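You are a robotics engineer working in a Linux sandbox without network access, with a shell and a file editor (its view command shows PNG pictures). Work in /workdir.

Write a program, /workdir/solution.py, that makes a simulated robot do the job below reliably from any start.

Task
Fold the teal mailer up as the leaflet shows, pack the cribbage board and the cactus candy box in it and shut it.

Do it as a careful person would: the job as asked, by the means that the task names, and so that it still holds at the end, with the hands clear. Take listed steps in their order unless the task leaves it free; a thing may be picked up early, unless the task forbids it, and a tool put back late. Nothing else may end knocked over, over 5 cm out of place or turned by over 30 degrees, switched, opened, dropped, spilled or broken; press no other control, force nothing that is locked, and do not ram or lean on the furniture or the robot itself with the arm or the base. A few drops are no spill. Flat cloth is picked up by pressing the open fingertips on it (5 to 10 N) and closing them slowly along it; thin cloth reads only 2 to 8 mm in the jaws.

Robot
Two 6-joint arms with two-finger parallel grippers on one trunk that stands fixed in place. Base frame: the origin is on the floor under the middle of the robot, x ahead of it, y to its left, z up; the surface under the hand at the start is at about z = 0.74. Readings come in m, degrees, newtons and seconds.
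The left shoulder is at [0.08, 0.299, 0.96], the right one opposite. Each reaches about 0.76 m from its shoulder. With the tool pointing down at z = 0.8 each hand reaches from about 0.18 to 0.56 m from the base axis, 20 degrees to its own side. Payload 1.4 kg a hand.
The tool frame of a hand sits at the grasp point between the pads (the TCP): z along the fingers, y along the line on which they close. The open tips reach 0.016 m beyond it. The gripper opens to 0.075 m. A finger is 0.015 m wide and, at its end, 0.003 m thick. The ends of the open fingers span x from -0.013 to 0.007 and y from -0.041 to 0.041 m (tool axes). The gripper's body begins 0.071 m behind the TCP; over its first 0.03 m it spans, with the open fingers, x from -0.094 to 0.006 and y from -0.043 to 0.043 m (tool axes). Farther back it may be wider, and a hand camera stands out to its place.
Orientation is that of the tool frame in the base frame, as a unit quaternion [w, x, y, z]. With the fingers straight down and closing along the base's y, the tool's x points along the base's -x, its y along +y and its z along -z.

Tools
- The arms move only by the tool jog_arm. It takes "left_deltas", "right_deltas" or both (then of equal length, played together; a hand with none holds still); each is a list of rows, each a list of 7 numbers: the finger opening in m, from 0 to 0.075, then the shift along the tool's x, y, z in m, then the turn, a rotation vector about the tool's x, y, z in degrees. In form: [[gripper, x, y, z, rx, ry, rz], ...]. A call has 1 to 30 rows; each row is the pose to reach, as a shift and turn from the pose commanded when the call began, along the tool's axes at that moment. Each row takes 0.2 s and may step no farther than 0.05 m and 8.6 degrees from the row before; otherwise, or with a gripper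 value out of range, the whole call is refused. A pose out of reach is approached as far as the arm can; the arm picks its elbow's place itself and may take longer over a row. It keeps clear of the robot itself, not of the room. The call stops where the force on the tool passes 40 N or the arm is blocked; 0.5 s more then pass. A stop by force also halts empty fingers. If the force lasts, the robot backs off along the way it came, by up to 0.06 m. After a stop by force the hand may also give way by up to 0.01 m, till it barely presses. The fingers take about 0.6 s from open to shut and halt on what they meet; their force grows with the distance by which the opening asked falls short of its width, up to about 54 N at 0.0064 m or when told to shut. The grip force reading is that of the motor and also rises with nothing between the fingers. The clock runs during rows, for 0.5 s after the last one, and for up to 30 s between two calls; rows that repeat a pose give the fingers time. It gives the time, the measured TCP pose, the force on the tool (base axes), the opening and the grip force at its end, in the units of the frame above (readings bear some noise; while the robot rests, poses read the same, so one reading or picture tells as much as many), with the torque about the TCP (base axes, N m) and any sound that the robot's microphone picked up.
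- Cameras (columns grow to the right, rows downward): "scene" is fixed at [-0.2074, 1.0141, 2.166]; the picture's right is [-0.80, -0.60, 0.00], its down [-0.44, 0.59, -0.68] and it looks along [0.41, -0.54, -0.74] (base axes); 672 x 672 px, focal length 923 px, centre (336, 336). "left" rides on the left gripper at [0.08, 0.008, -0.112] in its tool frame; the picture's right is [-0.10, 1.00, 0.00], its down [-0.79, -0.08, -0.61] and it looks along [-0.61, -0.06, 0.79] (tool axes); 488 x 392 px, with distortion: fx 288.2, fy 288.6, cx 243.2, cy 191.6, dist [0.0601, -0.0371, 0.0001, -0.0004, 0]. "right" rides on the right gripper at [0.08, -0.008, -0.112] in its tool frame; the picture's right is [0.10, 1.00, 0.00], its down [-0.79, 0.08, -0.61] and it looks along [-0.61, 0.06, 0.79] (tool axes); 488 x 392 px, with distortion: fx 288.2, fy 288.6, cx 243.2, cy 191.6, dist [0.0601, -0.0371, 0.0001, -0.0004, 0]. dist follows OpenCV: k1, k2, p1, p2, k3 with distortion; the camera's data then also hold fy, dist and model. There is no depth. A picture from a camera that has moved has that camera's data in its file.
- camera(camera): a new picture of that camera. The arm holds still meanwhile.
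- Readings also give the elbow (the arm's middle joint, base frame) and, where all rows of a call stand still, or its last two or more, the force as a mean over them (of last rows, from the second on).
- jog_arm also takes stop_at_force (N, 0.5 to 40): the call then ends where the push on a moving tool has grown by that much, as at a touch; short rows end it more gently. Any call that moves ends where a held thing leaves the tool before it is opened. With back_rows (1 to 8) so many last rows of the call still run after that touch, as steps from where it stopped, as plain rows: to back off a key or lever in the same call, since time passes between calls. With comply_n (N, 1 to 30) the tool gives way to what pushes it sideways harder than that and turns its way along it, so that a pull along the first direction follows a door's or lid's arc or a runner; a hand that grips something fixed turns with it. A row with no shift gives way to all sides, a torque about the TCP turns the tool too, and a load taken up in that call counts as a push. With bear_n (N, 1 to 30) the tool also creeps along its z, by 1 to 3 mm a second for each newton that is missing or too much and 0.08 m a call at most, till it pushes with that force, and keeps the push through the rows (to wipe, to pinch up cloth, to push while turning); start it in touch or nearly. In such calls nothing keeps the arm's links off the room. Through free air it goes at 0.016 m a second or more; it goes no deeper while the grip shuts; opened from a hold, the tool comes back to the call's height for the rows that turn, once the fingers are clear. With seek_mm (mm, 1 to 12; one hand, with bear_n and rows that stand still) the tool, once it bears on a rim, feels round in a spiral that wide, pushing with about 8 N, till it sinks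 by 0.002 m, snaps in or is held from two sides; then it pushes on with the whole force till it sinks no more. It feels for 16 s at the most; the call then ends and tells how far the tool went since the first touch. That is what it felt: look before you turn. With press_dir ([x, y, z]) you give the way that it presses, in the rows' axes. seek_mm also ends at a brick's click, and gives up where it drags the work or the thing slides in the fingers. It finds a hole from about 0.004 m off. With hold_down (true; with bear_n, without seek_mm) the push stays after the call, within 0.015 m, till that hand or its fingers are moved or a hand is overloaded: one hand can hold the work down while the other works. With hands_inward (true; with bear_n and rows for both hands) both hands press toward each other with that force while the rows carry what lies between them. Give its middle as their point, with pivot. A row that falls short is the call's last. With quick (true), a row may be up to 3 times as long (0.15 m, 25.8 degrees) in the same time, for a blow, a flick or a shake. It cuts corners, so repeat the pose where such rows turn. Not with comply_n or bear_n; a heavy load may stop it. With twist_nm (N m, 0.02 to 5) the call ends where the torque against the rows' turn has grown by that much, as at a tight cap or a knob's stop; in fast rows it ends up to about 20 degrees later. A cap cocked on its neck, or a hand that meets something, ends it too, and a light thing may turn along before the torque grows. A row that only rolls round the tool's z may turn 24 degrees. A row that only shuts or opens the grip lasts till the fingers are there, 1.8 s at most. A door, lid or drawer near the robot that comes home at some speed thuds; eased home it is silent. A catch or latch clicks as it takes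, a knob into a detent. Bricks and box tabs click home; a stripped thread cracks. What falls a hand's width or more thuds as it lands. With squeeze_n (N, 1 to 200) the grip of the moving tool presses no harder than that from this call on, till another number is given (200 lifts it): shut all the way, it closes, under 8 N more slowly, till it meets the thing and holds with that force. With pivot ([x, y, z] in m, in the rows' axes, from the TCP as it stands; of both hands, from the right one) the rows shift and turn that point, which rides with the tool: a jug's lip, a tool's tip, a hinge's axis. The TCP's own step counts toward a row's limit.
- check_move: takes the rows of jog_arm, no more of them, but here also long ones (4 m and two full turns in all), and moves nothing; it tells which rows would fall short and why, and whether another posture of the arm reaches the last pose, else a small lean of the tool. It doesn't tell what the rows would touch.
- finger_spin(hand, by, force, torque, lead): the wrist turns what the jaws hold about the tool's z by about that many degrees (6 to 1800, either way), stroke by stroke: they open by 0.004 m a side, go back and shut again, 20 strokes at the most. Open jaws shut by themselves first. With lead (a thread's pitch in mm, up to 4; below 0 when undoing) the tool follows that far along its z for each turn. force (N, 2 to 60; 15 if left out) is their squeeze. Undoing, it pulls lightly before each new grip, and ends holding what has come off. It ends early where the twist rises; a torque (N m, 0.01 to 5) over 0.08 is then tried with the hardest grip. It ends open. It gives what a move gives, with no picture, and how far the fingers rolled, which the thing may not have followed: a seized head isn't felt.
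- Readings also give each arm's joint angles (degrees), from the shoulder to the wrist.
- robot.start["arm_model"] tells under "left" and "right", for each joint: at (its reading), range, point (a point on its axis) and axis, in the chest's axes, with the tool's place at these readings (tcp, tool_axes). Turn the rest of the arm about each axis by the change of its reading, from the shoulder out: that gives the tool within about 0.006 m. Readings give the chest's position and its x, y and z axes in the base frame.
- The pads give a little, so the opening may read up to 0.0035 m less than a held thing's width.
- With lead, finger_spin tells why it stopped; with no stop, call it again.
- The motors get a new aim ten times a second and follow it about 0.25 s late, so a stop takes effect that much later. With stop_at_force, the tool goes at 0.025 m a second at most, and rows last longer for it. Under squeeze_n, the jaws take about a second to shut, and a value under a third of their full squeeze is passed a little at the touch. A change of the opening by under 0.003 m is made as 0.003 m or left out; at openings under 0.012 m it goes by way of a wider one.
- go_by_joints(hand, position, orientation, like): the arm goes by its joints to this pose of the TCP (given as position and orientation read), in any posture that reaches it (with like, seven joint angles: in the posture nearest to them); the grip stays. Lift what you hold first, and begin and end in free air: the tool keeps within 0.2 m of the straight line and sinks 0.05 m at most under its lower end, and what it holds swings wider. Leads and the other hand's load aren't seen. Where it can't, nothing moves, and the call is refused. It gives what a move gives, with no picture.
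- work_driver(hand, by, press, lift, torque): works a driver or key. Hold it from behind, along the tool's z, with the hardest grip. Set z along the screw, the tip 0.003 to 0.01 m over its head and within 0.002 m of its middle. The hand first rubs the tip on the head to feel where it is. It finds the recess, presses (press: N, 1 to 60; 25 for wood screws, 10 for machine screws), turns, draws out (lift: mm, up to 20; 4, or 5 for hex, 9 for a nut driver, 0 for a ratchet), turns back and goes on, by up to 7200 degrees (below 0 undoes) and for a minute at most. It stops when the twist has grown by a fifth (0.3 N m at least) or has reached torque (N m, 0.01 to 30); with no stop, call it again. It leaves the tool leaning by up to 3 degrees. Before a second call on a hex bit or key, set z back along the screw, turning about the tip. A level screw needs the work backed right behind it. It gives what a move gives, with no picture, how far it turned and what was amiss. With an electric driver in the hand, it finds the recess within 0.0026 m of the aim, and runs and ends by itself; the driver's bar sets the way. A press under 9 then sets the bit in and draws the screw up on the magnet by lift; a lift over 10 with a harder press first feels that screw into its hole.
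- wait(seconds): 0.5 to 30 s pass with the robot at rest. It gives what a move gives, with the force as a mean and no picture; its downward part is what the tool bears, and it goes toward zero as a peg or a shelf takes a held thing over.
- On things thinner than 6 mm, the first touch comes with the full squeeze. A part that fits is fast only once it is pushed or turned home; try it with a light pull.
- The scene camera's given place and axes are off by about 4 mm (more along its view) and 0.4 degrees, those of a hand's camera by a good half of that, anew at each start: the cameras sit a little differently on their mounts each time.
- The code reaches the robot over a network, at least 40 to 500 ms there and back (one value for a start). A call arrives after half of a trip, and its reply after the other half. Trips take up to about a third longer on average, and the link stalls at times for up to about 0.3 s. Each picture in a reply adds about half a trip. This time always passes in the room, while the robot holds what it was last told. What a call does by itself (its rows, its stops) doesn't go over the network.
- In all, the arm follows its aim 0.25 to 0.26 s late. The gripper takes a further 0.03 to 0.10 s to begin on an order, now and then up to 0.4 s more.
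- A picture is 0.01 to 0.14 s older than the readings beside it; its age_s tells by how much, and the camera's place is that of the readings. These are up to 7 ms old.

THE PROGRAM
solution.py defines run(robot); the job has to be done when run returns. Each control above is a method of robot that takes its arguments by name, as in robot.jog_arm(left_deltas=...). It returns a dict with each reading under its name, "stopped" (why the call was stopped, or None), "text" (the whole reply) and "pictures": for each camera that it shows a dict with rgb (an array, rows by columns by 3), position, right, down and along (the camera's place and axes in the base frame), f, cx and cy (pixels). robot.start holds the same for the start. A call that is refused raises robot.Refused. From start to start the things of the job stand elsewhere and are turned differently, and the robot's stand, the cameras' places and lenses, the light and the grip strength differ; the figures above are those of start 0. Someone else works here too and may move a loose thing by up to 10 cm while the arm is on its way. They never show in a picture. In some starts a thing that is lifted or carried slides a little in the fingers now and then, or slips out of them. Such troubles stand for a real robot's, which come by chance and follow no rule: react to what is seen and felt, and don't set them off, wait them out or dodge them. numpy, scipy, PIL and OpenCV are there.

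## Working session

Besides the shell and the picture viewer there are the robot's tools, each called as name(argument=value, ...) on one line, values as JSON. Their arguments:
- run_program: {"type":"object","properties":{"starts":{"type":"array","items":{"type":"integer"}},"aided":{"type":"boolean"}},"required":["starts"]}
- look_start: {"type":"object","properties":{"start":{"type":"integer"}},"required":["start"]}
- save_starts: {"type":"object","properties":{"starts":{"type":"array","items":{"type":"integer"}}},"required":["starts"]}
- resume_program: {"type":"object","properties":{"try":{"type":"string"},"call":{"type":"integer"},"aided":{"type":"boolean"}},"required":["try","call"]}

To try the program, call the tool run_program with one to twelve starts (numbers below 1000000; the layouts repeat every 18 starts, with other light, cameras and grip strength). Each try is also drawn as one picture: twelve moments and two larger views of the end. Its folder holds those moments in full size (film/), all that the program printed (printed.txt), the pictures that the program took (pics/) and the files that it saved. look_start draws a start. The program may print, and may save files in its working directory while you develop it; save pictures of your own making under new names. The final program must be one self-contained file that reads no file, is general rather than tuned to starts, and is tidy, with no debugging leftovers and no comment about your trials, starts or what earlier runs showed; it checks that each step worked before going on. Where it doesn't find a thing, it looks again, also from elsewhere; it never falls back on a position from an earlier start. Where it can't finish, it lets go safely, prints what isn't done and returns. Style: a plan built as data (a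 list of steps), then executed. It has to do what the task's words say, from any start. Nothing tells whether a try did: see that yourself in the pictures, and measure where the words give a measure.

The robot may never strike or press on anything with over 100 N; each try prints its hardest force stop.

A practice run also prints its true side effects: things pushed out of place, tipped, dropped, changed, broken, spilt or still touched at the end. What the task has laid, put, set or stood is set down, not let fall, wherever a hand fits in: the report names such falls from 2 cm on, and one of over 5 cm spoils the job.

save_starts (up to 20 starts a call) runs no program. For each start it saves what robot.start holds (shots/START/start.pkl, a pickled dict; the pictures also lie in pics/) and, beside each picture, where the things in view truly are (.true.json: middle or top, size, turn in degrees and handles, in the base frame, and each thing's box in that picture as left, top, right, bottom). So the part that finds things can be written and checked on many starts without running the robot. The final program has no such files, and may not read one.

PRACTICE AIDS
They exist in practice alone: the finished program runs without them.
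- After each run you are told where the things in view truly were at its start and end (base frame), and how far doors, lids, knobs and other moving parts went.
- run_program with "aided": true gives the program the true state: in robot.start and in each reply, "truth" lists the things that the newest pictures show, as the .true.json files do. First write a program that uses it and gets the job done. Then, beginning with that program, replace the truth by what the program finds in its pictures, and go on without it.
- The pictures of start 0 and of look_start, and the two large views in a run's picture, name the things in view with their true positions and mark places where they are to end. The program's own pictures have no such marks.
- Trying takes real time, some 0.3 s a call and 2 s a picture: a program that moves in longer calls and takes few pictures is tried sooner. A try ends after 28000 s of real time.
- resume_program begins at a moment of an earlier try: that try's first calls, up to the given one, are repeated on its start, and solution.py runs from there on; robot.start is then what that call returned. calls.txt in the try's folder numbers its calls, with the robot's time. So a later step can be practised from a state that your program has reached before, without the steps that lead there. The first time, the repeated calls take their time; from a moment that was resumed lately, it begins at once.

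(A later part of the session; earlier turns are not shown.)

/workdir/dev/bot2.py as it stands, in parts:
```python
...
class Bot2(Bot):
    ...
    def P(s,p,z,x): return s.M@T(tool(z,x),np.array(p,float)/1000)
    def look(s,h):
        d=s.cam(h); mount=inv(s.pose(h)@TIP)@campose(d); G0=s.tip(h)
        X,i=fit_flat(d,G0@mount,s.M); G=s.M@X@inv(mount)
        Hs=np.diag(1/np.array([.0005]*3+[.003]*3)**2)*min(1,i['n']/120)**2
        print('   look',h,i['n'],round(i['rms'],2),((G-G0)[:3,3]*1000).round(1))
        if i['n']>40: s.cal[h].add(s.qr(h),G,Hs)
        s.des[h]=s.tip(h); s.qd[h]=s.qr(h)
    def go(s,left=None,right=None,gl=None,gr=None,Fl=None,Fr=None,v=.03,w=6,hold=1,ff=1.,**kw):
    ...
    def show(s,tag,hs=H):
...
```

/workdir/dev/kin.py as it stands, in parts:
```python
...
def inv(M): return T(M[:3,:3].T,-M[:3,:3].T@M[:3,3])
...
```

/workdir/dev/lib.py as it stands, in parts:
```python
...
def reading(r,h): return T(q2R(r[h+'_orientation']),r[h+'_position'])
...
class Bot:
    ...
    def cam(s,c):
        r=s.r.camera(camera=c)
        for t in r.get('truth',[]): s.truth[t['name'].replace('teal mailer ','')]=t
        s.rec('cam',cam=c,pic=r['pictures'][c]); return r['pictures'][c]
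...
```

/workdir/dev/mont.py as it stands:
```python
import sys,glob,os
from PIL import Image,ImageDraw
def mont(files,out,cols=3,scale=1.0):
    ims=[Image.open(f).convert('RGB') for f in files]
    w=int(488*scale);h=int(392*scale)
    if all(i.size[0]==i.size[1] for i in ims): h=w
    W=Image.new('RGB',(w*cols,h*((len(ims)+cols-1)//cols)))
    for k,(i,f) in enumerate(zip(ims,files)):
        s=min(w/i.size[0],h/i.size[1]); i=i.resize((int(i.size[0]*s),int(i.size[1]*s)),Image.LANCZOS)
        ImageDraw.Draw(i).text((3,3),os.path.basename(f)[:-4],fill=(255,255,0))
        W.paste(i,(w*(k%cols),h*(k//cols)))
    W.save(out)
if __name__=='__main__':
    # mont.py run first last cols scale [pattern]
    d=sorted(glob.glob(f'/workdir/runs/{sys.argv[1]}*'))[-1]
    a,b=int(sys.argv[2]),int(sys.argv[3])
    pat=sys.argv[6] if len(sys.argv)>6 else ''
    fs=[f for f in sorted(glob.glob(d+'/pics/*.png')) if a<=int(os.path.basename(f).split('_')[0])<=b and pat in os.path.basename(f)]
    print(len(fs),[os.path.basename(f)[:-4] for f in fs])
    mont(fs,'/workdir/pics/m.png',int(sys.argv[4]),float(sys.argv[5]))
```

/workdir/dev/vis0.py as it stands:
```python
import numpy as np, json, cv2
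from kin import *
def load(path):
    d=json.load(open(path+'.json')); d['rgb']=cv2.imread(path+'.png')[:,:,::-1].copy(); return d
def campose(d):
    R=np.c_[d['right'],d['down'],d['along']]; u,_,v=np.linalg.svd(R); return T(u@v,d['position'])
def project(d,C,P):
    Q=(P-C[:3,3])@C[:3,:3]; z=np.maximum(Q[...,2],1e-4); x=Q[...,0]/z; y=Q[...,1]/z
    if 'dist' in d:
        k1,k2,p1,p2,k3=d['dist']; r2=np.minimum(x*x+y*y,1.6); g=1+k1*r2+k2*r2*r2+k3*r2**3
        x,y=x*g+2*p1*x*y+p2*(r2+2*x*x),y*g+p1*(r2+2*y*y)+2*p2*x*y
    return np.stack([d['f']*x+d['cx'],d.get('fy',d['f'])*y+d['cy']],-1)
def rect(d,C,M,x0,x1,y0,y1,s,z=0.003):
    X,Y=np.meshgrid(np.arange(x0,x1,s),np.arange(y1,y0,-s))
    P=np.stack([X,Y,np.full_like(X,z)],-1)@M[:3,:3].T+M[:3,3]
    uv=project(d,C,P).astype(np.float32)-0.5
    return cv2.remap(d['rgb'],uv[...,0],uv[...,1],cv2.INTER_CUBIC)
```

run_program(starts=[11], aided=true)

```text
start 11: the program ran to its end; ended at 63 s after 42 calls; force stops 0; side effects: prize box is still touched; picture: runs/008_start11/film.png
truly, at the start (base frame, m): teal mailer middle [0.408, 0.015, 0.741], turned -99.0 degrees; cribbage board middle [0.529, 0.264, 0.748], turned 51.0 degrees; teal mailer inside top [0.412, 0.014, 0.743], turned -99.0 degrees; cactus candy box middle [0.23, -0.163, 0.749], turned 91.0 degrees; teal mailer right front ear middle [0.31, -0.079, 0.741], turned to -0.0 degrees (shut 90.0, open 0.0); teal mailer right outer wall middle [0.389, -0.104, 0.741], turned to -0.0 degrees (shut 90.0, open 0.0); teal mailer right wall top middle [0.383, -0.138, 0.741], turned to -0.0 degrees (shut 90.0, open 0.0); teal mailer right inner wall middle [0.378, -0.172, 0.741], turned to -0.0 degrees (shut 90.0, open 0.0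); teal mailer front wall middle [0.326, 0.028, 0.741], turned to 0.0 degrees (shut 90.0, open 0.0); teal mailer right back ear middle [0.471, -0.104, 0.741], turned to 0.0 degrees (shut 90.0, open 0.0); teal mailer back wall middle [0.49, 0.001, 0.741], turned to -0.0 degrees (shut 90.0, open 0.0); teal mailer left front ear middle [0.344, 0.134, 0.741], turned to -0.0 degrees (shut 90.0, open 0.0); teal mailer right lid wing middle [0.554, -0.11, 0.741], turned to 0.0 degrees (shut 90.0, open 0.0); teal mailer left outer wall middle [0.427, 0.133, 0.741], turned to -0.0 degrees (shut 90.0, open 0.0); teal mailer lid middle [0.57, -0.011, 0.741], turned to -0.0 degrees (shut 90.0, open 0.0); teal mailer left back ear middle [0.505, 0.108, 0.741], turned to 0.0 degrees (shut 90.0, open 0.0)
truly, at the end (base frame, m): teal mailer middle [0.407, 0.013, 0.741], turned -99.0 degrees; cribbage board middle [0.529, 0.264, 0.748], turned 51.0 degrees; teal mailer inside top [0.411, 0.013, 0.743], turned -99.0 degrees; cactus candy box middle [0.23, -0.163, 0.749], turned 91.0 degrees; teal mailer left front ear middle [0.343, 0.132, 0.742], turned to 0.0 degrees (shut 90.0, open 0.0); teal mailer front wall middle [0.326, 0.025, 0.742], turned to 0.0 degrees (shut 90.0, open 0.0); teal mailer right outer wall middle [0.39, -0.105, 0.742], turned to 0.0 degrees (shut 90.0, open 0.0); teal mailer left outer wall middle [0.425, 0.132, 0.742], turned to 0.0 degrees (shut 90.0, open 0.0); teal mailer right front ear middle [0.311, -0.081, 0.742], turned to 0.0 degrees (shut 90.0, open 0.0); teal mailer left wall top middle [0.43, 0.166, 0.742], turned to -0.0 degrees (shut 90.0, open 0.0); teal mailer left inner wall middle [0.435, 0.2, 0.742], turned to -0.0 degrees (shut 90.0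, open 0.0); teal mailer right wall top middle [0.384, -0.14, 0.742], turned to -0.0 degrees (shut 90.0, open 0.0); teal mailer back wall middle [0.49, 0.001, 0.741], turned to 0.0 degrees (shut 90.0, open 0.0); teal mailer right back ear middle [0.472, -0.105, 0.742], turned to 0.0 degrees (shut 90.0, open 0.0); teal mailer right inner wall middle [0.379, -0.174, 0.742], turned to -0.0 degrees (shut 90.0, open 0.0); teal mailer left back ear middle [0.504, 0.107, 0.742], turned to -0.0 degrees (shut 90.0, open 0.0)
truly, parts that move: teal mailer right front ear turns from 90 (shut) to 0 (open) degrees: -0 at the start, -0 to -0 on the way, 0 at the end; teal mailer right outer wall turns from 90 (shut) to 0 (open) degrees: -0 at the start, -0 to -0 on the way, 0 at the end; teal mailer right wall top turns from 90 (shut) to 0 (open) degrees: -0 at the start, -0 to -0 on the way, -0 at the end; teal mailer right inner wall turns from 90 (shut) to 0 (open) degrees: -0 at the start, -0 to -0 on the way, -0 at the end; teal mailer front wall turns from 90 (shut) to 0 (open) degrees: 0 at the start, 0 to 0 on the way, 0 at the end; teal mailer right back ear turns from 90 (shut) to 0 (open) degrees: 0 at the start, 0 to 0 on the way, 0 at the end; teal mailer back wall turns from 90 (shut) to 0 (open) degrees: -0 at the start, -0 to -0 on the way, 0 at the end; teal mailer left front ear turns from 90 (shut) to 0 (open) degrees: -0 at the start, -0 to 10.6 on the way, 0 at the end
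   look left 238 0.14 [-4.2 -5.7  3.3]
   look right 217 0.14 [-2.2 -0.8  1.9]
   look left 172 0.13 [-2.1  1.9 -2.1]
   look right 143 0.13 [ 0.5 -5.3 -3.3]
   look left 117 0.15 [-0.7  0.5 -0.4]
hold | r [44.8 -22.3 3.7] e[4.8 -2.3 0.7] F[-0.9 -0.1 12.7] | M [-0. 0.] 0 t0 
z6 | l [-140.8 -77.9 7.2] e[1.2 0.1 1.2] F[-0.2 0.2 0.5] | M [-0. 0.] 0 t0 
z3 | l [-140.7 -80.4 3.1] e[1.3 -2.4 0.1] F[0.7 -2.8 0.1] | M [-0. 0.] 0 t0 
z0 | l [-140.9 -78.2 3.2] e[1.1 -0.2 3.2] F[1.1 -0.7 0.1] | M [-0. 0.] 0 t0 
z-3 | l [-141. -77.1 3.1] e[1. 0.9 6.1] F[-0.6 -0.9 2.5] | M [-0. 0.] 0 t0 
x-136 | l [-137.9 -77.4 3. ] e[-1.9 0.6 5. ] F[-3. 1.2 1.6] | M [-0. 0.] 0 t0 
x-132 | l [-134.9 -77.3 3. ] e[-2.9 0.7 5. ] F[-2. 0.3 0.5] | M [-0. 0.] 0 t0 
x-128 | l [-134.1 -77.1 2.7] e[-6.1 0.9 4.7] F[-5.5 0.6 2.4] | M [-0. 0.] 0 t0 
x-124 | l [-132.1 -77.4 2.8] e[-8.1 0.6 4.8] F[-6.4 -0.6 1.8] | M [2. 1.] 0 t0 
z2 | l [-132.3 -78.5 3.3] e[-8.3 -0.5 1.3] F[-5.8 1.8 0.9] | M [2. 1.] 0 t0 
z6 | l [-131.5 -78.7 4.6] e[-7.5 -0.7 -1.4] F[-4.1 0.8 -0.9] | M [2. 1.] 0 t0 
z10 | l [-130.8 -79.3 7.5] e[-6.8 -1.3 -2.5] F[-5.3 -0. -0.8] | M [2. -0.] 0 t0 lfe=3
z14 | l [-130.5 -79.2 9.9] e[-6.5 -1.2 -4.1] F[-3.5 0.3 -0.8] | M [2. -0.] 0 t0 lfe=6
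z18 | l [-129.7 -79.4 13.7] e[-5.7 -1.4 -4.3] F[-3.8 0.4 -1.1] | M [2. -0.] 0 t0 lfe=11
z22 | l [-125. -82. 19.] e[-1. -4. -3.] F[-0.9 0.4 0.5] | M [2. -0.] 0 t0 
z26 | l [-123.6 -82.1 24.4] e[0.4 -4.1 -1.6] F[-0.7 1.6 -0.7] | M [2. -0.] 0 t0 
x-110 z20 | l [-108.8 -79.4 20.4] e[1.2 -1.4 0.4] F[-0.4 0.4 0.4] | M [2. -0.] 0 t0 
x-90 z28 | l [-88.9 -79.7 26.7] e[1.1 -1.7 -1.3] F[-0.2 0.6 -0.7] | M [2. -0.] 0 t0 
x-120 z25 | l [-119.5 -77.8 25.7] e[0.5 0.2 0.7] F[0.5 -0.9 0.7] | M [2. -0.] 0 t0 
x-75 z28 | l [-74.2 -81. 24.6] e[0.8 -3. -3.4] F[0.1 0.3 -0.8] | M [2. -0.] 0 t0 
x-110 z28 | l [-108.1 -77.9 29.2] e[1.9 0.1 1.2] F[-0. -0.5 0.4] | M [2. -0.] 0 t0 
x-60 z25 | l [-58.3 -79. 24.3] e[1.7 -1. -0.7] F[-0.6 0.7 -0.3] | M [2. -0.] 0 t0 
x-110 z28 | l [-109.2 -77.7 29.5] e[0.8 0.3 1.5] F[0. -0.9 0.2] | M [2. -0.] 0 t0 
x-50 z15 | l [-48.9 -77. 16.3] e[1.1 1. 1.3] F[-0.3 -0.2 -0.8] | M [2. -0.] 0 t0 
x-110 z35 | l [-108.4 -78.3 35.9] e[1.6 -0.3 0.9] F[0.3 -1.1 0.1] | M [2. -0.] 0 t0 
end | l [-108.8 -77.1 36.1] e[1.2 0.9 1.1] F[-0.2 -0.6 0. ] | r [46.8 -22. 3.9] e[6.8 -2. 0.9] F[0.4 0.1 13.7] | M [2. -0.] 0 t0
```

```bash
cd /workdir; python3 dev/mont.py 008 9 99 4 .8
```

```text
7 ['009_left', '022_left', '027_left', '033_left', '036_left', '043_left', '046_left']
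```

View /workdir/pics/m.png

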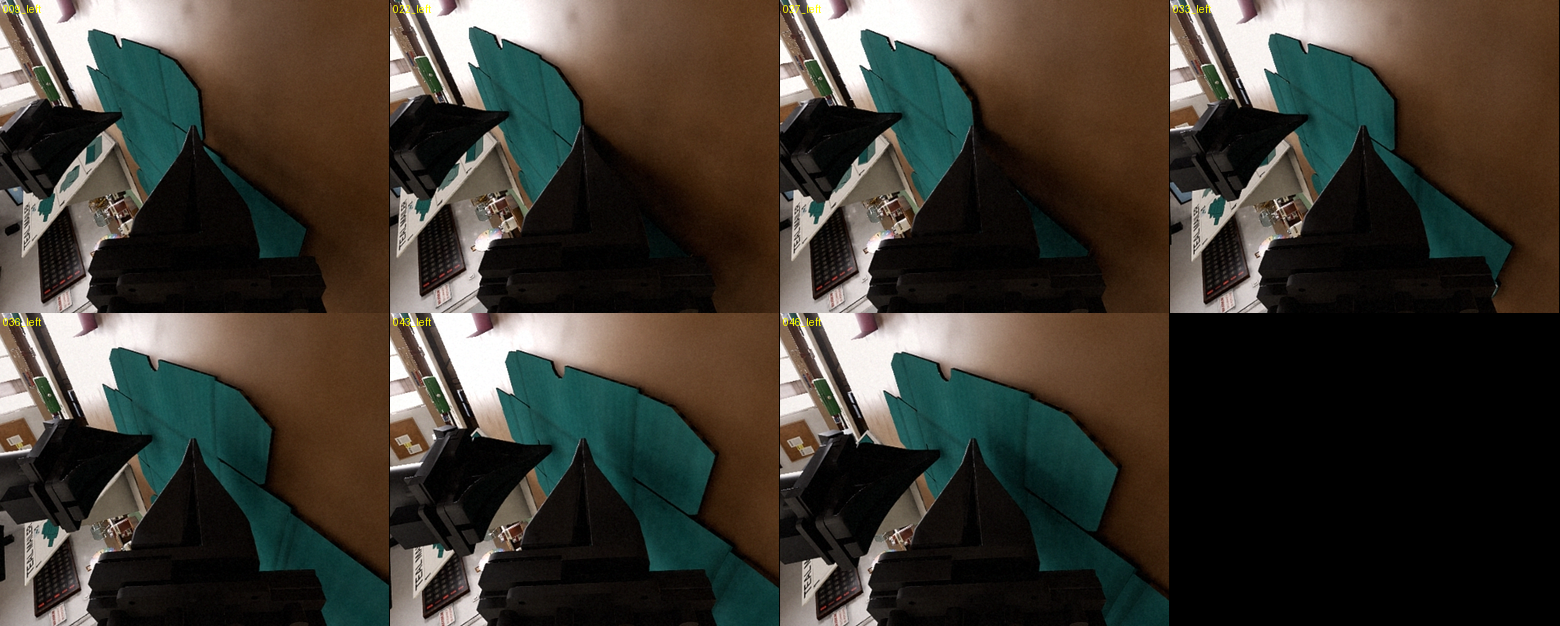

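```bash
cd /workdir; cat > solution.py <<'E'
import sys; sys.path.insert(0,'/workdir/dev')
from bot2 import *
def run(robot):
    b=Bot2(robot); P=b.P
    zr=(-.6,0,-1);xr=(1,0,0)
    zl=(0,.42,-.9);xl=(-1,0,0); g=.06
    def L(y,z): 
        G=P((-60,y,z),zl,xl); s=np.sign(G[2,1]); return G@T(None,[0,s*g/2,0])
    b.go(left=P((-100,-60,150),(0,0,-1),(0,-1,0)),right=P((100,-60,150),(0,0,-1),(0,-1,0)),gl=g,gr=0); b.look('left'); b.look('right')
    b.go(left=L(-118,80),right=P((65,20,80),zr,xr)); b.look('left'); b.look('right')
    b.go(left=L(-118,15),right=P((65,20,15),zr,xr)); b.look('left')
    b.go(right=P((65,20,3),zr,xr)); b.go(Fr=(-2,0,-14),hold=2); b.show('hold',['right'])
    for z in (6,3,1.5):
        b.go(left=L(-117.5,z),hold=2); b.show('z%d'%z,['left'])
    for y in (-114,-110,-106):
        b.go(left=L(y,2),v=.004,hold=2); b.show('y%d'%y,['left'])
    b.cam('left')
    for a in (4,8,12,16,20,26,32,40,50):
        r=53; b.go(left=L(-51.5-r*np.cos(np.radians(a)),2+63*np.sin(np.radians(a)))); b.show('a%d'%a,['left'])
        if a in(12,32): b.cam('left')
    b.go(left=L(-130,40),v=.01);b.show('free',['left']); b.cam('left')
    b.go(left=L(-125,6),v=.01);b.show('free',['left'])
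    for y,z in ((-95,8),(-70,30),(-50,35),(-110,30),(-30,35),(-100,35),(-10,30),(-90,40)):
        b.go(left=L(y,z),v=.01,hold=2); b.show('y%d z%d'%(y,z),['left'])
        if y in(-50,-30,-10): b.cam('left')
    b.r.wait(seconds=10); b.go(gl=g); b.show('end')
E
```

```text
(no output)
```

run_program(starts=[11], aided=true)

```text
start 11: the program ran to its end; ended at 66 s after 44 calls; force stops 1, the hardest at 40 N; side effects: prize box is still touched; picture: runs/009_start11/film.png
truly, at the start (base frame, m): teal mailer middle [0.408, 0.015, 0.741], turned -99.0 degrees; cribbage board middle [0.529, 0.264, 0.748], turned 51.0 degrees; teal mailer inside top [0.412, 0.014, 0.743], turned -99.0 degrees; cactus candy box middle [0.23, -0.163, 0.749], turned 91.0 degrees; teal mailer right front ear middle [0.31, -0.079, 0.741], turned to -0.0 degrees (shut 90.0, open 0.0); teal mailer right outer wall middle [0.389, -0.104, 0.741], turned to -0.0 degrees (shut 90.0, open 0.0); teal mailer right wall top middle [0.383, -0.138, 0.741], turned to -0.0 degrees (shut 90.0, open 0.0); teal mailer right inner wall middle [0.378, -0.172, 0.741], turned to -0.0 degrees (shut 90.0, open 0.0); teal mailer front wall middle [0.326, 0.028, 0.741], turned to 0.0 degrees (shut 90.0, open 0.0); teal mailer right back ear middle [0.471, -0.104, 0.741], turned to 0.0 degrees (shut 90.0, open 0.0); teal mailer back wall middle [0.49, 0.001, 0.741], turned to -0.0 degrees (shut 90.0, open 0.0); teal mailer left front ear middle [0.344, 0.134, 0.741], turned to -0.0 degrees (shut 90.0, open 0.0); teal mailer right lid wing middle [0.554, -0.11, 0.741], turned to 0.0 degrees (shut 90.0, open 0.0); teal mailer left outer wall middle [0.427, 0.133, 0.741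], turned to -0.0 degrees (shut 90.0, open 0.0); teal mailer lid middle [0.57, -0.011, 0.741], turned to -0.0 degrees (shut 90.0, open 0.0); teal mailer left back ear middle [0.505, 0.108, 0.741], turned to 0.0 degrees (shut 90.0, open 0.0)
truly, at the end (base frame, m): teal mailer middle [0.422, 0.009, 0.741], turned -102.0 degrees; cribbage board middle [0.539, 0.271, 0.748], turned 54.0 degrees; teal mailer inside top [0.426, 0.008, 0.743], turned -102.0 degrees; cactus candy box middle [0.23, -0.163, 0.749], turned 91.0 degrees; teal mailer right outer wall middle [0.396, -0.108, 0.742], turned to 0.0 degrees (shut 90.0, open 0.0); teal mailer front wall middle [0.341, 0.027, 0.742], turned to 0.0 degrees (shut 90.0, open 0.0); teal mailer left front ear middle [0.366, 0.132, 0.742], turned to 0.0 degrees (shut 90.0, open 0.0); teal mailer right back ear middle [0.479, -0.113, 0.742], turned to 0.1 degrees (shut 90.0, open 0.0); teal mailer right wall top middle [0.389, -0.142, 0.742], turned to -0.0 degrees (shut 90.0, open 0.0); teal mailer back wall middle [0.503, -0.009, 0.742], turned to 0.0 degrees (shut 90.0, open 0.0); teal mailer right front ear middle [0.319, -0.078, 0.742], turned to 0.2 degrees (shut 90.0, open 0.0); teal mailer left outer wall middle [0.448, 0.126, 0.742], turned to 0.0 degrees (shut 90.0, open 0.0); teal mailer right inner wall middle [0.381, -0.175, 0.742], turned to -0.0 degrees (shut 90.0, open 0.0); teal mailer left wall top middle [0.455, 0.16, 0.742], turned to -0.0 degrees (shut 90.0, open 0.0); teal mailer right lid wing middle [0.561, -0.124, 0.742], turned to 0.1 degrees (shut 90.0, open 0.0); teal mailer lid middle [0.583, -0.026, 0.742], turned to -0.0 degrees (shut 90.0, open 0.0)
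truly, parts that move: teal mailer right front ear turns from 90 (shut) to 0 (open) degrees: -0 at the start, -0 to 0.2 on the way, 0.2 at the end; teal mailer right outer wall turns from 90 (shut) to 0 (open) degrees: -0 at the start, -0 to 0.1 on the way, 0 at the end; teal mailer right wall top turns from 90 (shut) to 0 (open) degrees: -0 at the start, -0 to -0 on the way, -0 at the end; teal mailer right inner wall turns from 90 (shut) to 0 (open) degrees: -0 at the start, -0 to -0 on the way, -0 at the end; teal mailer front wall turns from 90 (shut) to 0 (open) degrees: 0 at the start, 0 to 0 on the way, 0 at the end; teal mailer right back ear turns from 90 (shut) to 0 (open) degrees: 0 at the start, 0 to 0.1 on the way, 0.1 at the end; teal mailer back wall turns from 90 (shut) to 0 (open) degrees: -0 at the start, -0 to -0 on the way, 0 at the end; teal mailer left front ear turns from 90 (shut) to 0 (open) degrees: -0 at the start, -0 to -0 on the way, 0 at the end
-89.8 28.1] e[-0.4 -12.6 9. ] F[0.8 -8.5 14.4] | M [-0. 0.] 0 t0 
a8 | l [-60.4 -89.7 28.1] e[-0.4 -12.9 4.6] F[0.2 -6.9 9.1] | M [-0. 0.] 0 t0 
a12 | l [-61.4 -85.6 28.6] e[-1.4 -9.4 0.8] F[-0.3 -2.6 1. ] | M [-0. 0.] 0 t0 
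a16 | l [-61.5 -85.5 28.6] e[-1.5 -10.2 -3.4] F[-0.2 -1.8 -0.1] | M [-0. 0.] 0 t0 
a20 | l [-59.3 -82.5 33.7] e[0.7 -8.4 -2.5] F[-0.3 -1.8 -0.3] | M [-0. 0.] 0 t0 
a26 | l [-57.6 -74.3 41.1] e[2.4 -2.3 -1.2] F[1.2 0.4 -0.9] | M [-0. 0.] 0 t0 
a32 | l [-58.4 -71.2 46.4] e[1.6 -1.9 -1.7] F[0.3 0. -0.6] | M [-0. 0.] 0 t0 
a40 | l [-58.9 -67. 54. ] e[1.1 -2.1 -1.2] F[0.1 -0.8 -1. ] | M [-0. 0.] 0 t0 
a50 | l [-59.7 -61.3 62.3] e[0.3 -2.9 -0.7] F[-0.8 -0.5 0.2] | M [-0. 0.] 0 t0 
free | l [-60.9 -103.3 52.7] e[-0.9 -0.5 -0. ] F[0.7 0.1 0. ] | M [-0. 0.] 0 t0 
   ! {'stops so far': '1, the hardest at 40 N', 'stopped in row 5 (left hand)': 'the force on the tool passed its limit at 40 N (the readings are from after the stop); the commanded pose is now the measured one'}
   stopped: stopped in row 5 (left hand): the force on the tool passed its limit at 40 N (the readings are from after the stop); the commanded pose is now the measured one
free | l [-59.6 -100.9 30.4] e[0.4 -3.1 11.7] F[1.1 -0.1 0.5] | M [-0. 0.] 0 t0 
   ! {'stops so far': '1, the hardest at 40 N'}
y-95 z8 | l [-56.7 -96.9 25.5] e[ 3.3 -29.1 4.8] F[ 1.4 -13.8 22.4] | M [-0. 0.] 0 t0 
   ! {'stops so far': '1, the hardest at 40 N'}
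y-70 z30 | l [-55.5 -42.8 44.9] e[4.5 0.1 2.2] F[-0.1 -1.5 0.4] | M [-2. 8.] -5 t0 
   ! {'stops so far': '1, the hardest at 40 N'}
y-50 z35 | l [-61.8 -29.8 41.8] e[-1.8 -7. -5.9] F[-0.5 -2.1 -0.9] | M [-2. 8.] -5 t0 
   ! {'stops so far': '1, the hardest at 40 N'}
y-110 z30 | l [-60.9 -82.6 41.4] e[-0.9 0.2 -1.3] F[0.6 1.2 -0.9] | M [-2. 8.] -5 t0 
   ! {'stops so far': '1, the hardest at 40 N'}
y-30 z35 | l [-62.1 -17.7 42.7] e[-2.1 -14.9 -4.9] F[-0.6 -4.5 -0.1] | M [-0. 11.] -4 t0 
   ! {'stops so far': '1, the hardest at 40 N'}
y-100 z35 | l [-62.2 -71.8 46. ] e[-2.2 1. -1.7] F[0.1 0.2 -0.6] | M [0. 10.] -4 t0 
   ! {'stops so far': '1, the hardest at 40 N'}
y-10 z30 | l [-55.1 -1.4 38.6] e[ 4.9 -18.6 -4.1] F[-0.7 -8. 3.5] | M [3. 15.] -3 t0 
   ! {'stops so far': '1, the hardest at 40 N'}
y-90 z40 | l [-61. -62.6 49.2] e[-1. 0.2 -3.5] F[0.8 1.5 -1.1] | M [3. 15.] -3 t0 
   ! {'stops so far': '1, the hardest at 40 N'}
end | l [-61. -63.1 49.3] e[-1. -0.3 -3.4] F[1.2 0.7 -1.1] | r [67.2 22. 6.1] e[2.2 2. 3.1] F[1.4 -0.6 1.3] | M [3. 15.] -3 t0
```

```bash
cd /workdir; head -16 runs/009*/printed.txt | cut -c1-200; python3 dev/mont.py 009 9 32 4 .9
```

```text
   look left 280 0.14 [-4.1 -6.1  3.5]
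   look right 218 0.14 [-2.3 -0.6  2. ]
   look left 173 0.13 [-0.   2.   1.9]
   look right 175 0.17 [ 0.3 -5.2 -3.6]
   look left 77 0.19 [ 0.2  4.  12.7]
hold | r [68.8 16.3 2.9] e[3.8 -3.7 -0.1] F[1.2 -0.6 17.1] | M [-0. 0.] 0 t0 
z6 | l [-62.1 -91.7 30.4] e[-2.1 -1.4 11.8] F[-0.9 -4.5 12.1] | M [-0. 0.] 0 t0 
z3 | l [-62.1 -91.7 30.4] e[-2.1 -1.3 14.7] F[-0. -6.1 15.6] | M [-0. 0.] 0 t0 
z1 | l [-62.1 -91.7 30.3] e[-2.1 -1.3 16.1] F[0.4 -7.6 18. ] | M [-0. 0.] 0 t0 
y-114 | l [-61. -91.2 30.1] e[-1. -4.4 15.4] F[-0. -8.6 17.3] | M [-0. 0.] 0 t0 
y-110 | l [-60.5 -90.4 29. ] e[-0.5 -7.6 14.3] F[0.6 -8.8 18.2] | M [-0. 0.] 0 t0 
y-106 | l [-60.6 -90. 28.4] e[-0.6 -11.2 13.7] F[ 0.1 -10.7 20.8] | M [-0. 0.] 0 t0 
a4 | l [-60.4 -89.8 28.1] e[-0.4 -12.6 9. ] F[0.8 -8.5 14.4] | M [-0. 0.] 0 t0 
a8 | l [-60.4 -89.7 28.1] e[-0.4 -12.9 4.6] F[0.2 -6.9 9.1] | M [-0. 0.] 0 t0 
a12 | l [-61.4 -85.6 28.6] e[-1.4 -9.4 0.8] F[-0.3 -2.6 1. ] | M [-0. 0.] 0 t0 
a16 | l [-61.5 -85.5 28.6] e[-1.5 -10.2 -3.4] F[-0.2 -1.8 -0.1] | M [-0. 0.] 0 t0 
4 ['009_left', '020_left', '024_left', '030_left']
```

View /workdir/pics/m.png

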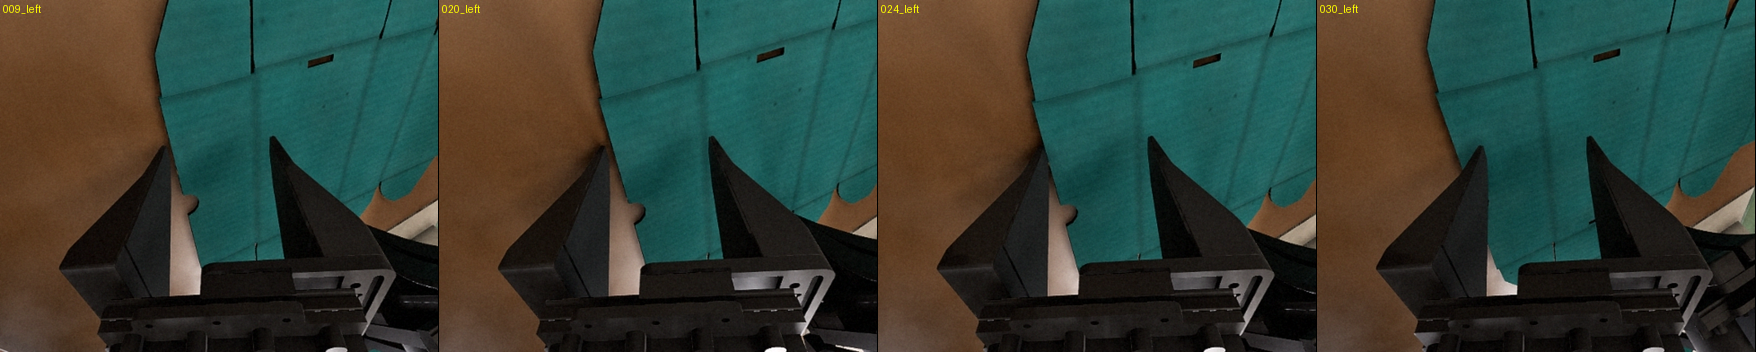

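```bash
cd /workdir; cat > /tmp/t.py <<'E'
import sys,glob; sys.path.insert(0,'/workdir/dev')
from lib import *
from card import *
ims=[]
for f,box in [('runs/003_start0/pics/005_left',(120,135,200,235)),('runs/003_start0/pics/005_left',(285,130,365,230)),('runs/003_start0/pics/024_left',(196,140,276,240)),('runs/005_start11/pics/027_left',(360,130,488,290)),('runs/008_start11/pics/033_left',(20,105,160,280))]:
    d=load(f); im=d['rgb'][box[1]:box[3],box[0]:box[2]]; im=(255*(im/255.)**.5).astype(np.uint8); s=480/im.shape[0]
    ims.append(cv2.resize(im,None,fx=s,fy=s,interpolation=cv2.INTER_CUBIC)[:480])
cv2.imwrite('pics/m.png',np.hstack(ims)[:,:,::-1])
# mounts over starts
for i in range(0,18,3):
    s=pickle.load(open(f'shots/{i}/start.pkl','rb'))
    for h in H:
        d=s['pictures'][h]; m=inv(reading(s,h))@campose(d); print(i,h,m[:3,3]*1000,m[:3,2],d['f'],d['cx'],d['cy'],d['rgb'].shape)
E
python3 /tmp/t.py
```

```text
0 left [  80.2878    8.0321 -111.6556] [-0.6084 -0.0603  0.7914] 288.2 243.2 191.6 (392, 488, 3)
0 right [  79.2159   -7.051  -112.1801] [-0.6079  0.0593  0.7918] 288.2 243.2 191.6 (392, 488, 3)
3 left [  79.8614    8.5041 -111.8399] [-0.6082 -0.0602  0.7915] 288.2 243.2 191.6 (392, 488, 3)
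3 right [  79.0739   -7.2471 -111.9616] [-0.6078  0.0584  0.7919] 288.2 243.2 191.6 (392, 488, 3)
6 left [  79.7639    8.6368 -111.5862] [-0.6099 -0.0591  0.7902] 288.2 243.2 191.6 (392, 488, 3)
6 right [  79.4509   -7.0973 -112.0539] [-0.6107  0.0592  0.7896] 288.2 243.2 191.6 (392, 488, 3)
9 left [  79.7995    8.3856 -111.9767] [-0.6085 -0.0572  0.7915] 288.2 243.2 191.6 (392, 488, 3)
9 right [  79.5246   -6.988  -111.9981] [-0.6101  0.0611  0.7899] 288.2 243.2 191.6 (392, 488, 3)
12 left [  80.793     8.3819 -111.2344] [-0.6103 -0.0602  0.7899] 288.2 243.2 191.6 (392, 488, 3)
12 right [  79.2405   -6.8618 -112.0977] [-0.6102  0.0588  0.7901] 288.2 243.2 191.6 (392, 488, 3)
15 left [  78.9331    8.2014 -111.7957] [-0.6081 -0.0596  0.7916] 288.2 243.2 191.6 (392, 488, 3)
15 right [  79.0702   -8.1471 -111.9865] [-0.6087  0.0611  0.791 ] 288.2 243.2 191.6 (392, 488, 3)
```

View /workdir/pics/m.png

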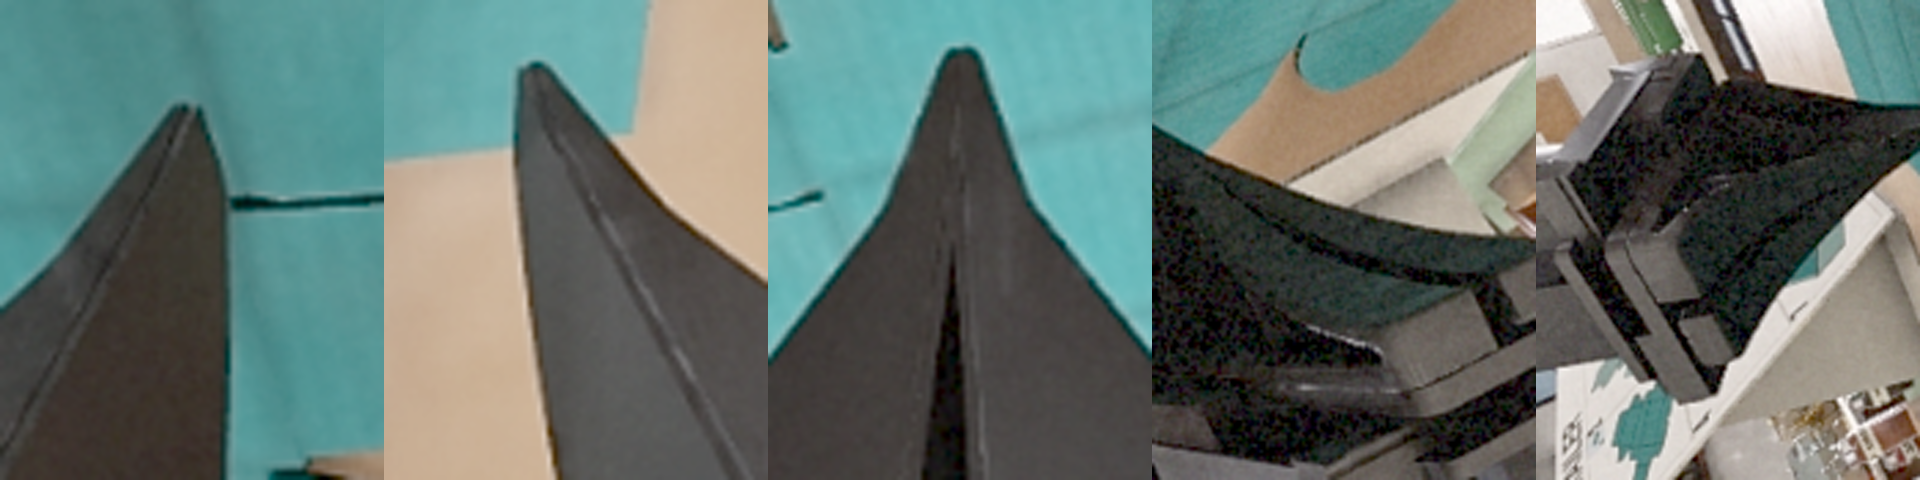

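```bash
cd /workdir; cat > dev/tips.py <<'E'
import numpy as np, cv2
from scipy.ndimage import map_coordinates
def find_tip(rgb,guess,lean):
    """centroid of the last 30 px^2 of a fingertip; lean: columns per row along the finger"""
    f=rgb.astype(np.float32); u,v=np.round(guess).astype(int); R=22
    win=f[v-R:v+R+8,u-R:u+R]; 
    dark=win.max(2); fg=np.median(win[dark<=np.percentile(dark,8)],0); bg=np.median(win[:8].reshape(-1,3),0)
    d=bg-fg
    if np.linalg.norm(d)<40: return None
    a=(bg-win)@d/(d@d)
    n,lab=cv2.connectedComponents((a>.5).astype(np.uint8)); k=np.bincount(lab[-1],minlength=n); k[0]=0
    if k.max()==0: return None
    m=lab==k.argmax(); ys,xs=np.nonzero(m); y0=ys.min(); x0=int(xs[ys<=y0+1].mean())
    if y0<6 or not 10<x0<2*R-10 or y0>2*R-8: return None
    sub=win[y0-6:y0+12,x0-10:x0+11]; ms=m[y0-6:y0+12,x0-10:x0+11].astype(np.uint8)
    ring=(cv2.dilate(ms,np.ones((9,9)))>0)&(cv2.dilate(ms,np.ones((5,5)))==0); core=cv2.erode(ms,np.ones((3,3)))>0
    if core.sum()<8: return None
    bg=np.median(sub[ring],0); fg=np.median(sub[core],0); d=bg-fg; a=(bg-sub)@d/(d@d)
    if np.std(a[ring])>.15: return None
    s=8; A=cv2.resize(a,None,fx=s,fy=s,interpolation=cv2.INTER_CUBIC)>.5
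    A&=cv2.resize(cv2.dilate(ms,np.ones((5,5))),None,fx=s,fy=s,interpolation=cv2.INTER_NEAREST)>0
    ys,xs=np.nonzero(A); N=30*s*s
    if len(ys)<N: return None
    return np.array([u-R+x0-10+(xs[:N].mean()+.5)/s,v-R+y0-6+(ys[:N].mean()+.5)/s])
E
cat > /tmp/t.py <<'E'
import sys,glob; sys.path.insert(0,'/workdir/dev')
from lib import *
from card import *
from tips import *
np.set_printoptions(precision=1,suppress=True,linewidth=220)
G={'left':[(160,158),(317,145)],'right':[(163,146),(323,159)]}
for h in H:
    acc=[]
    for i in range(18):
        s=pickle.load(open(f'shots/{i}/start.pkl','rb')); d=s['pictures'][h]
        t=[find_tip(d['rgb'],g,0) for g in G[h]]
        m=inv(reading(s,h))@campose(d)
        if all(x is not None for x in t):
            K=np.array([[d['f'],0,d['cx']],[0,d['fy'],d['cy']],[0,0,1]])
            q=cv2.undistortPoints(np.array(t).reshape(-1,1,2),K,np.array(d['dist'],float)).reshape(-1,2)
            r=np.c_[q,[1,1]]@m[:3,:3].T
            # depth so that the points differ by 77.5 mm along y
            l=np.linalg.lstsq(np.c_[-r[0],r[1]],[0,.0775,0],rcond=None)[0]; p=m[:3,3]+r*l[:,None]
            acc.append(p.mean(0)*1000); print(h,i,d['f'],d['cx'],d['cy'],d['dist'][:2],np.array(t).ravel(),p.mean(0)*1000,(p[1]-p[0])*1000,m[:3,3]*1000)
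    print(np.mean(acc,0),np.std(acc,0))
E
python3 /tmp/t.py
```

```text
left 0 288.2 243.2 191.6 [ 0.1 -0. ] [158.5 159.  316.9 145.4] [ 9.9 -2.3 11.5] [-0.  77.5 -0. ] [  80.3    8.  -111.7]
left 1 288.2 243.2 191.6 [ 0.1 -0. ] [165.6 156.6 321.4 143.3] [ 8.   1.2 14.6] [-0.1 77.5 -0.1] [  79.1    8.5 -111.5]
left 2 288.2 243.2 191.6 [ 0.1 -0. ] [167.1 159.  320.7 146.1] [ 5.7  0.9 15. ] [-0.2 77.5 -0.1] [  79.     8.5 -112. ]
left 3 288.2 243.2 191.6 [ 0.1 -0. ] [171.9 164.  320.8 151.7] [ 2.2  1.8 17.6] [-0.1 77.5 -0.1] [  79.9    8.5 -111.8]
left 6 288.2 243.2 191.6 [ 0.1 -0. ] [166.7 158.2 322.4 145.1] [ 7.7  1.7 14. ] [-0.1 77.5 -0. ] [  79.8    8.6 -111.6]
left 7 288.2 243.2 191.6 [ 0.1 -0. ] [168.  164.5 321.  151.9] [ 4.2  0.3 14.4] [-0.2 77.5 -0.1] [  80.3    7.6 -111.3]
left 8 288.2 243.2 191.6 [ 0.1 -0. ] [166.5 165.8 323.1 153.1] [ 5.4  1.  10.8] [-0.2 77.5 -0.1] [  80.2    7.8 -111.5]
left 9 288.2 243.2 191.6 [ 0.1 -0. ] [168.5 162.7 324.5 148.7] [ 6.5  2.6 12.2] [ 0.3 77.5  0.1] [  79.8    8.4 -112. ]
left 10 288.2 243.2 191.6 [ 0.1 -0. ] [168.5 159.8 325.6 146.5] [ 7.   1.2 12.4] [-0.1 77.5 -0. ] [  79.     7.  -111.7]
left 11 288.2 243.2 191.6 [ 0.1 -0. ] [167.9 165.7 319.6 152.6] [ 3.6 -0.7 14.8] [ 0.  77.5  0. ] [  80.3    7.6 -111.7]
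left 12 288.2 243.2 191.6 [ 0.1 -0. ] [165.1 160.6 322.3 146.6] [ 8.7  0.9 12.4] [ 0.1 77.5  0. ] [  80.8    8.4 -111.2]
left 13 288.2 243.2 191.6 [ 0.1 -0. ] [162.7 163.4 315.7 150.4] [ 4.2 -2.5 14.3] [ 0.1 77.5  0. ] [  79.     7.3 -111.7]
left 14 288.2 243.2 191.6 [ 0.1 -0. ] [164.9 167.6 322.9 153.7] [ 5.3 -0.5  9.5] [ 0.3 77.5  0.2] [  79.4    7.2 -111.5]
left 15 288.2 243.2 191.6 [ 0.1 -0. ] [167.8 163.5 328.1 150.2] [7.  2.8 8.9] [-0.2 77.5 -0.1] [  78.9    8.2 -111.8]
left 16 288.2 243.2 191.6 [ 0.1 -0. ] [164.2 163.2 325.6 149.3] [8.8 1.7 8.1] [ 0.1 77.5  0.1] [  79.9    8.4 -111.8]
[ 6.3  0.7 12.7] [2.1 1.5 2.5]
right 1 288.2 243.2 191.6 [ 0.1 -0. ] [166.3 150.  325.8 163. ] [6.8 1.7 9. ] [ 0.2 77.5  0.1] [  78.6   -7.6 -112.1]
right 2 288.2 243.2 191.6 [ 0.1 -0. ] [164.1 143.4 321.1 157.5] [ 7.8 -1.  12.7] [-0.2 77.5 -0.1] [  78.7   -8.1 -112.2]
right 3 288.2 243.2 191.6 [ 0.1 -0. ] [169.1 149.5 323.9 162.3] [ 5.5  2.1 13.1] [ 0.1 77.5  0. ] [  79.1   -7.2 -112. ]
right 4 288.2 243.2 191.6 [ 0.1 -0. ] [162.5 150.  316.8 163.7] [ 5.4 -1.8 13. ] [-0.3 77.5 -0.2] [  80.1   -7.9 -112.2]
right 5 288.2 243.2 191.6 [ 0.1 -0. ] [167.8 146.2 321.9 159.2] [ 5.9  0.  14.4] [ 0.1 77.5  0. ] [  78.8   -8.2 -112.2]
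right 6 288.2 243.2 191.6 [ 0.1 -0. ] [168.1 148.9 328.  160.2] [8.4 2.7 9.2] [ 1.  77.5  0.6] [  79.5   -7.1 -112.1]
right 8 288.2 243.2 191.6 [ 0.1 -0. ] [167.9 150.6 323.5 163.4] [ 6.   2.  11.8] [ 0.2 77.5  0.1] [  79.8   -7.5 -112.2]
right 9 288.2 243.2 191.6 [ 0.1 -0. ] [166.3 147.7 320.6 161.3] [ 5.8  1.2 13.7] [-0.2 77.5 -0.1] [  79.5   -7.  -112. ]
right 10 288.2 243.2 191.6 [ 0.1 -0. ] [167.8 143.8 325.6 156.5] [10.1  0.8 12.1] [ 0.4 77.5  0.2] [  80.3   -8.2 -112.2]
right 11 288.2 243.2 191.6 [ 0.1 -0. ] [166.2 153.3 317.5 165.7] [ 3.3  0.1 14.8] [ 0.  77.5  0. ] [  80.5   -7.3 -111.9]
right 12 288.2 243.2 191.6 [ 0.1 -0. ] [166.7 145.3 324.5 158.9] [ 8.1  1.8 11.6] [-0.2 77.5 -0.1] [  79.2   -6.9 -112.1]
right 13 288.2 243.2 191.6 [ 0.1 -0. ] [160.9 153.7 314.8 166.2] [ 3.2 -2.9 12.6] [ 0.3 77.5  0.2] [  79.3   -8.5 -112. ]
right 14 288.2 243.2 191.6 [ 0.1 -0. ] [169.9 144.4 326.7 157.7] [ 9.6  2.1 12.4] [ 0.2 77.5  0.1] [  80.3   -8.1 -112.4]
right 15 288.2 243.2 191.6 [ 0.1 -0. ] [167.4 153.1 319.2 165.7] [ 2.4  0.3 14.4] [-0.  77.5 -0. ] [  79.1   -8.1 -112. ]
[ 6.3  0.7 12.5] [2.3 1.6 1.7]
```

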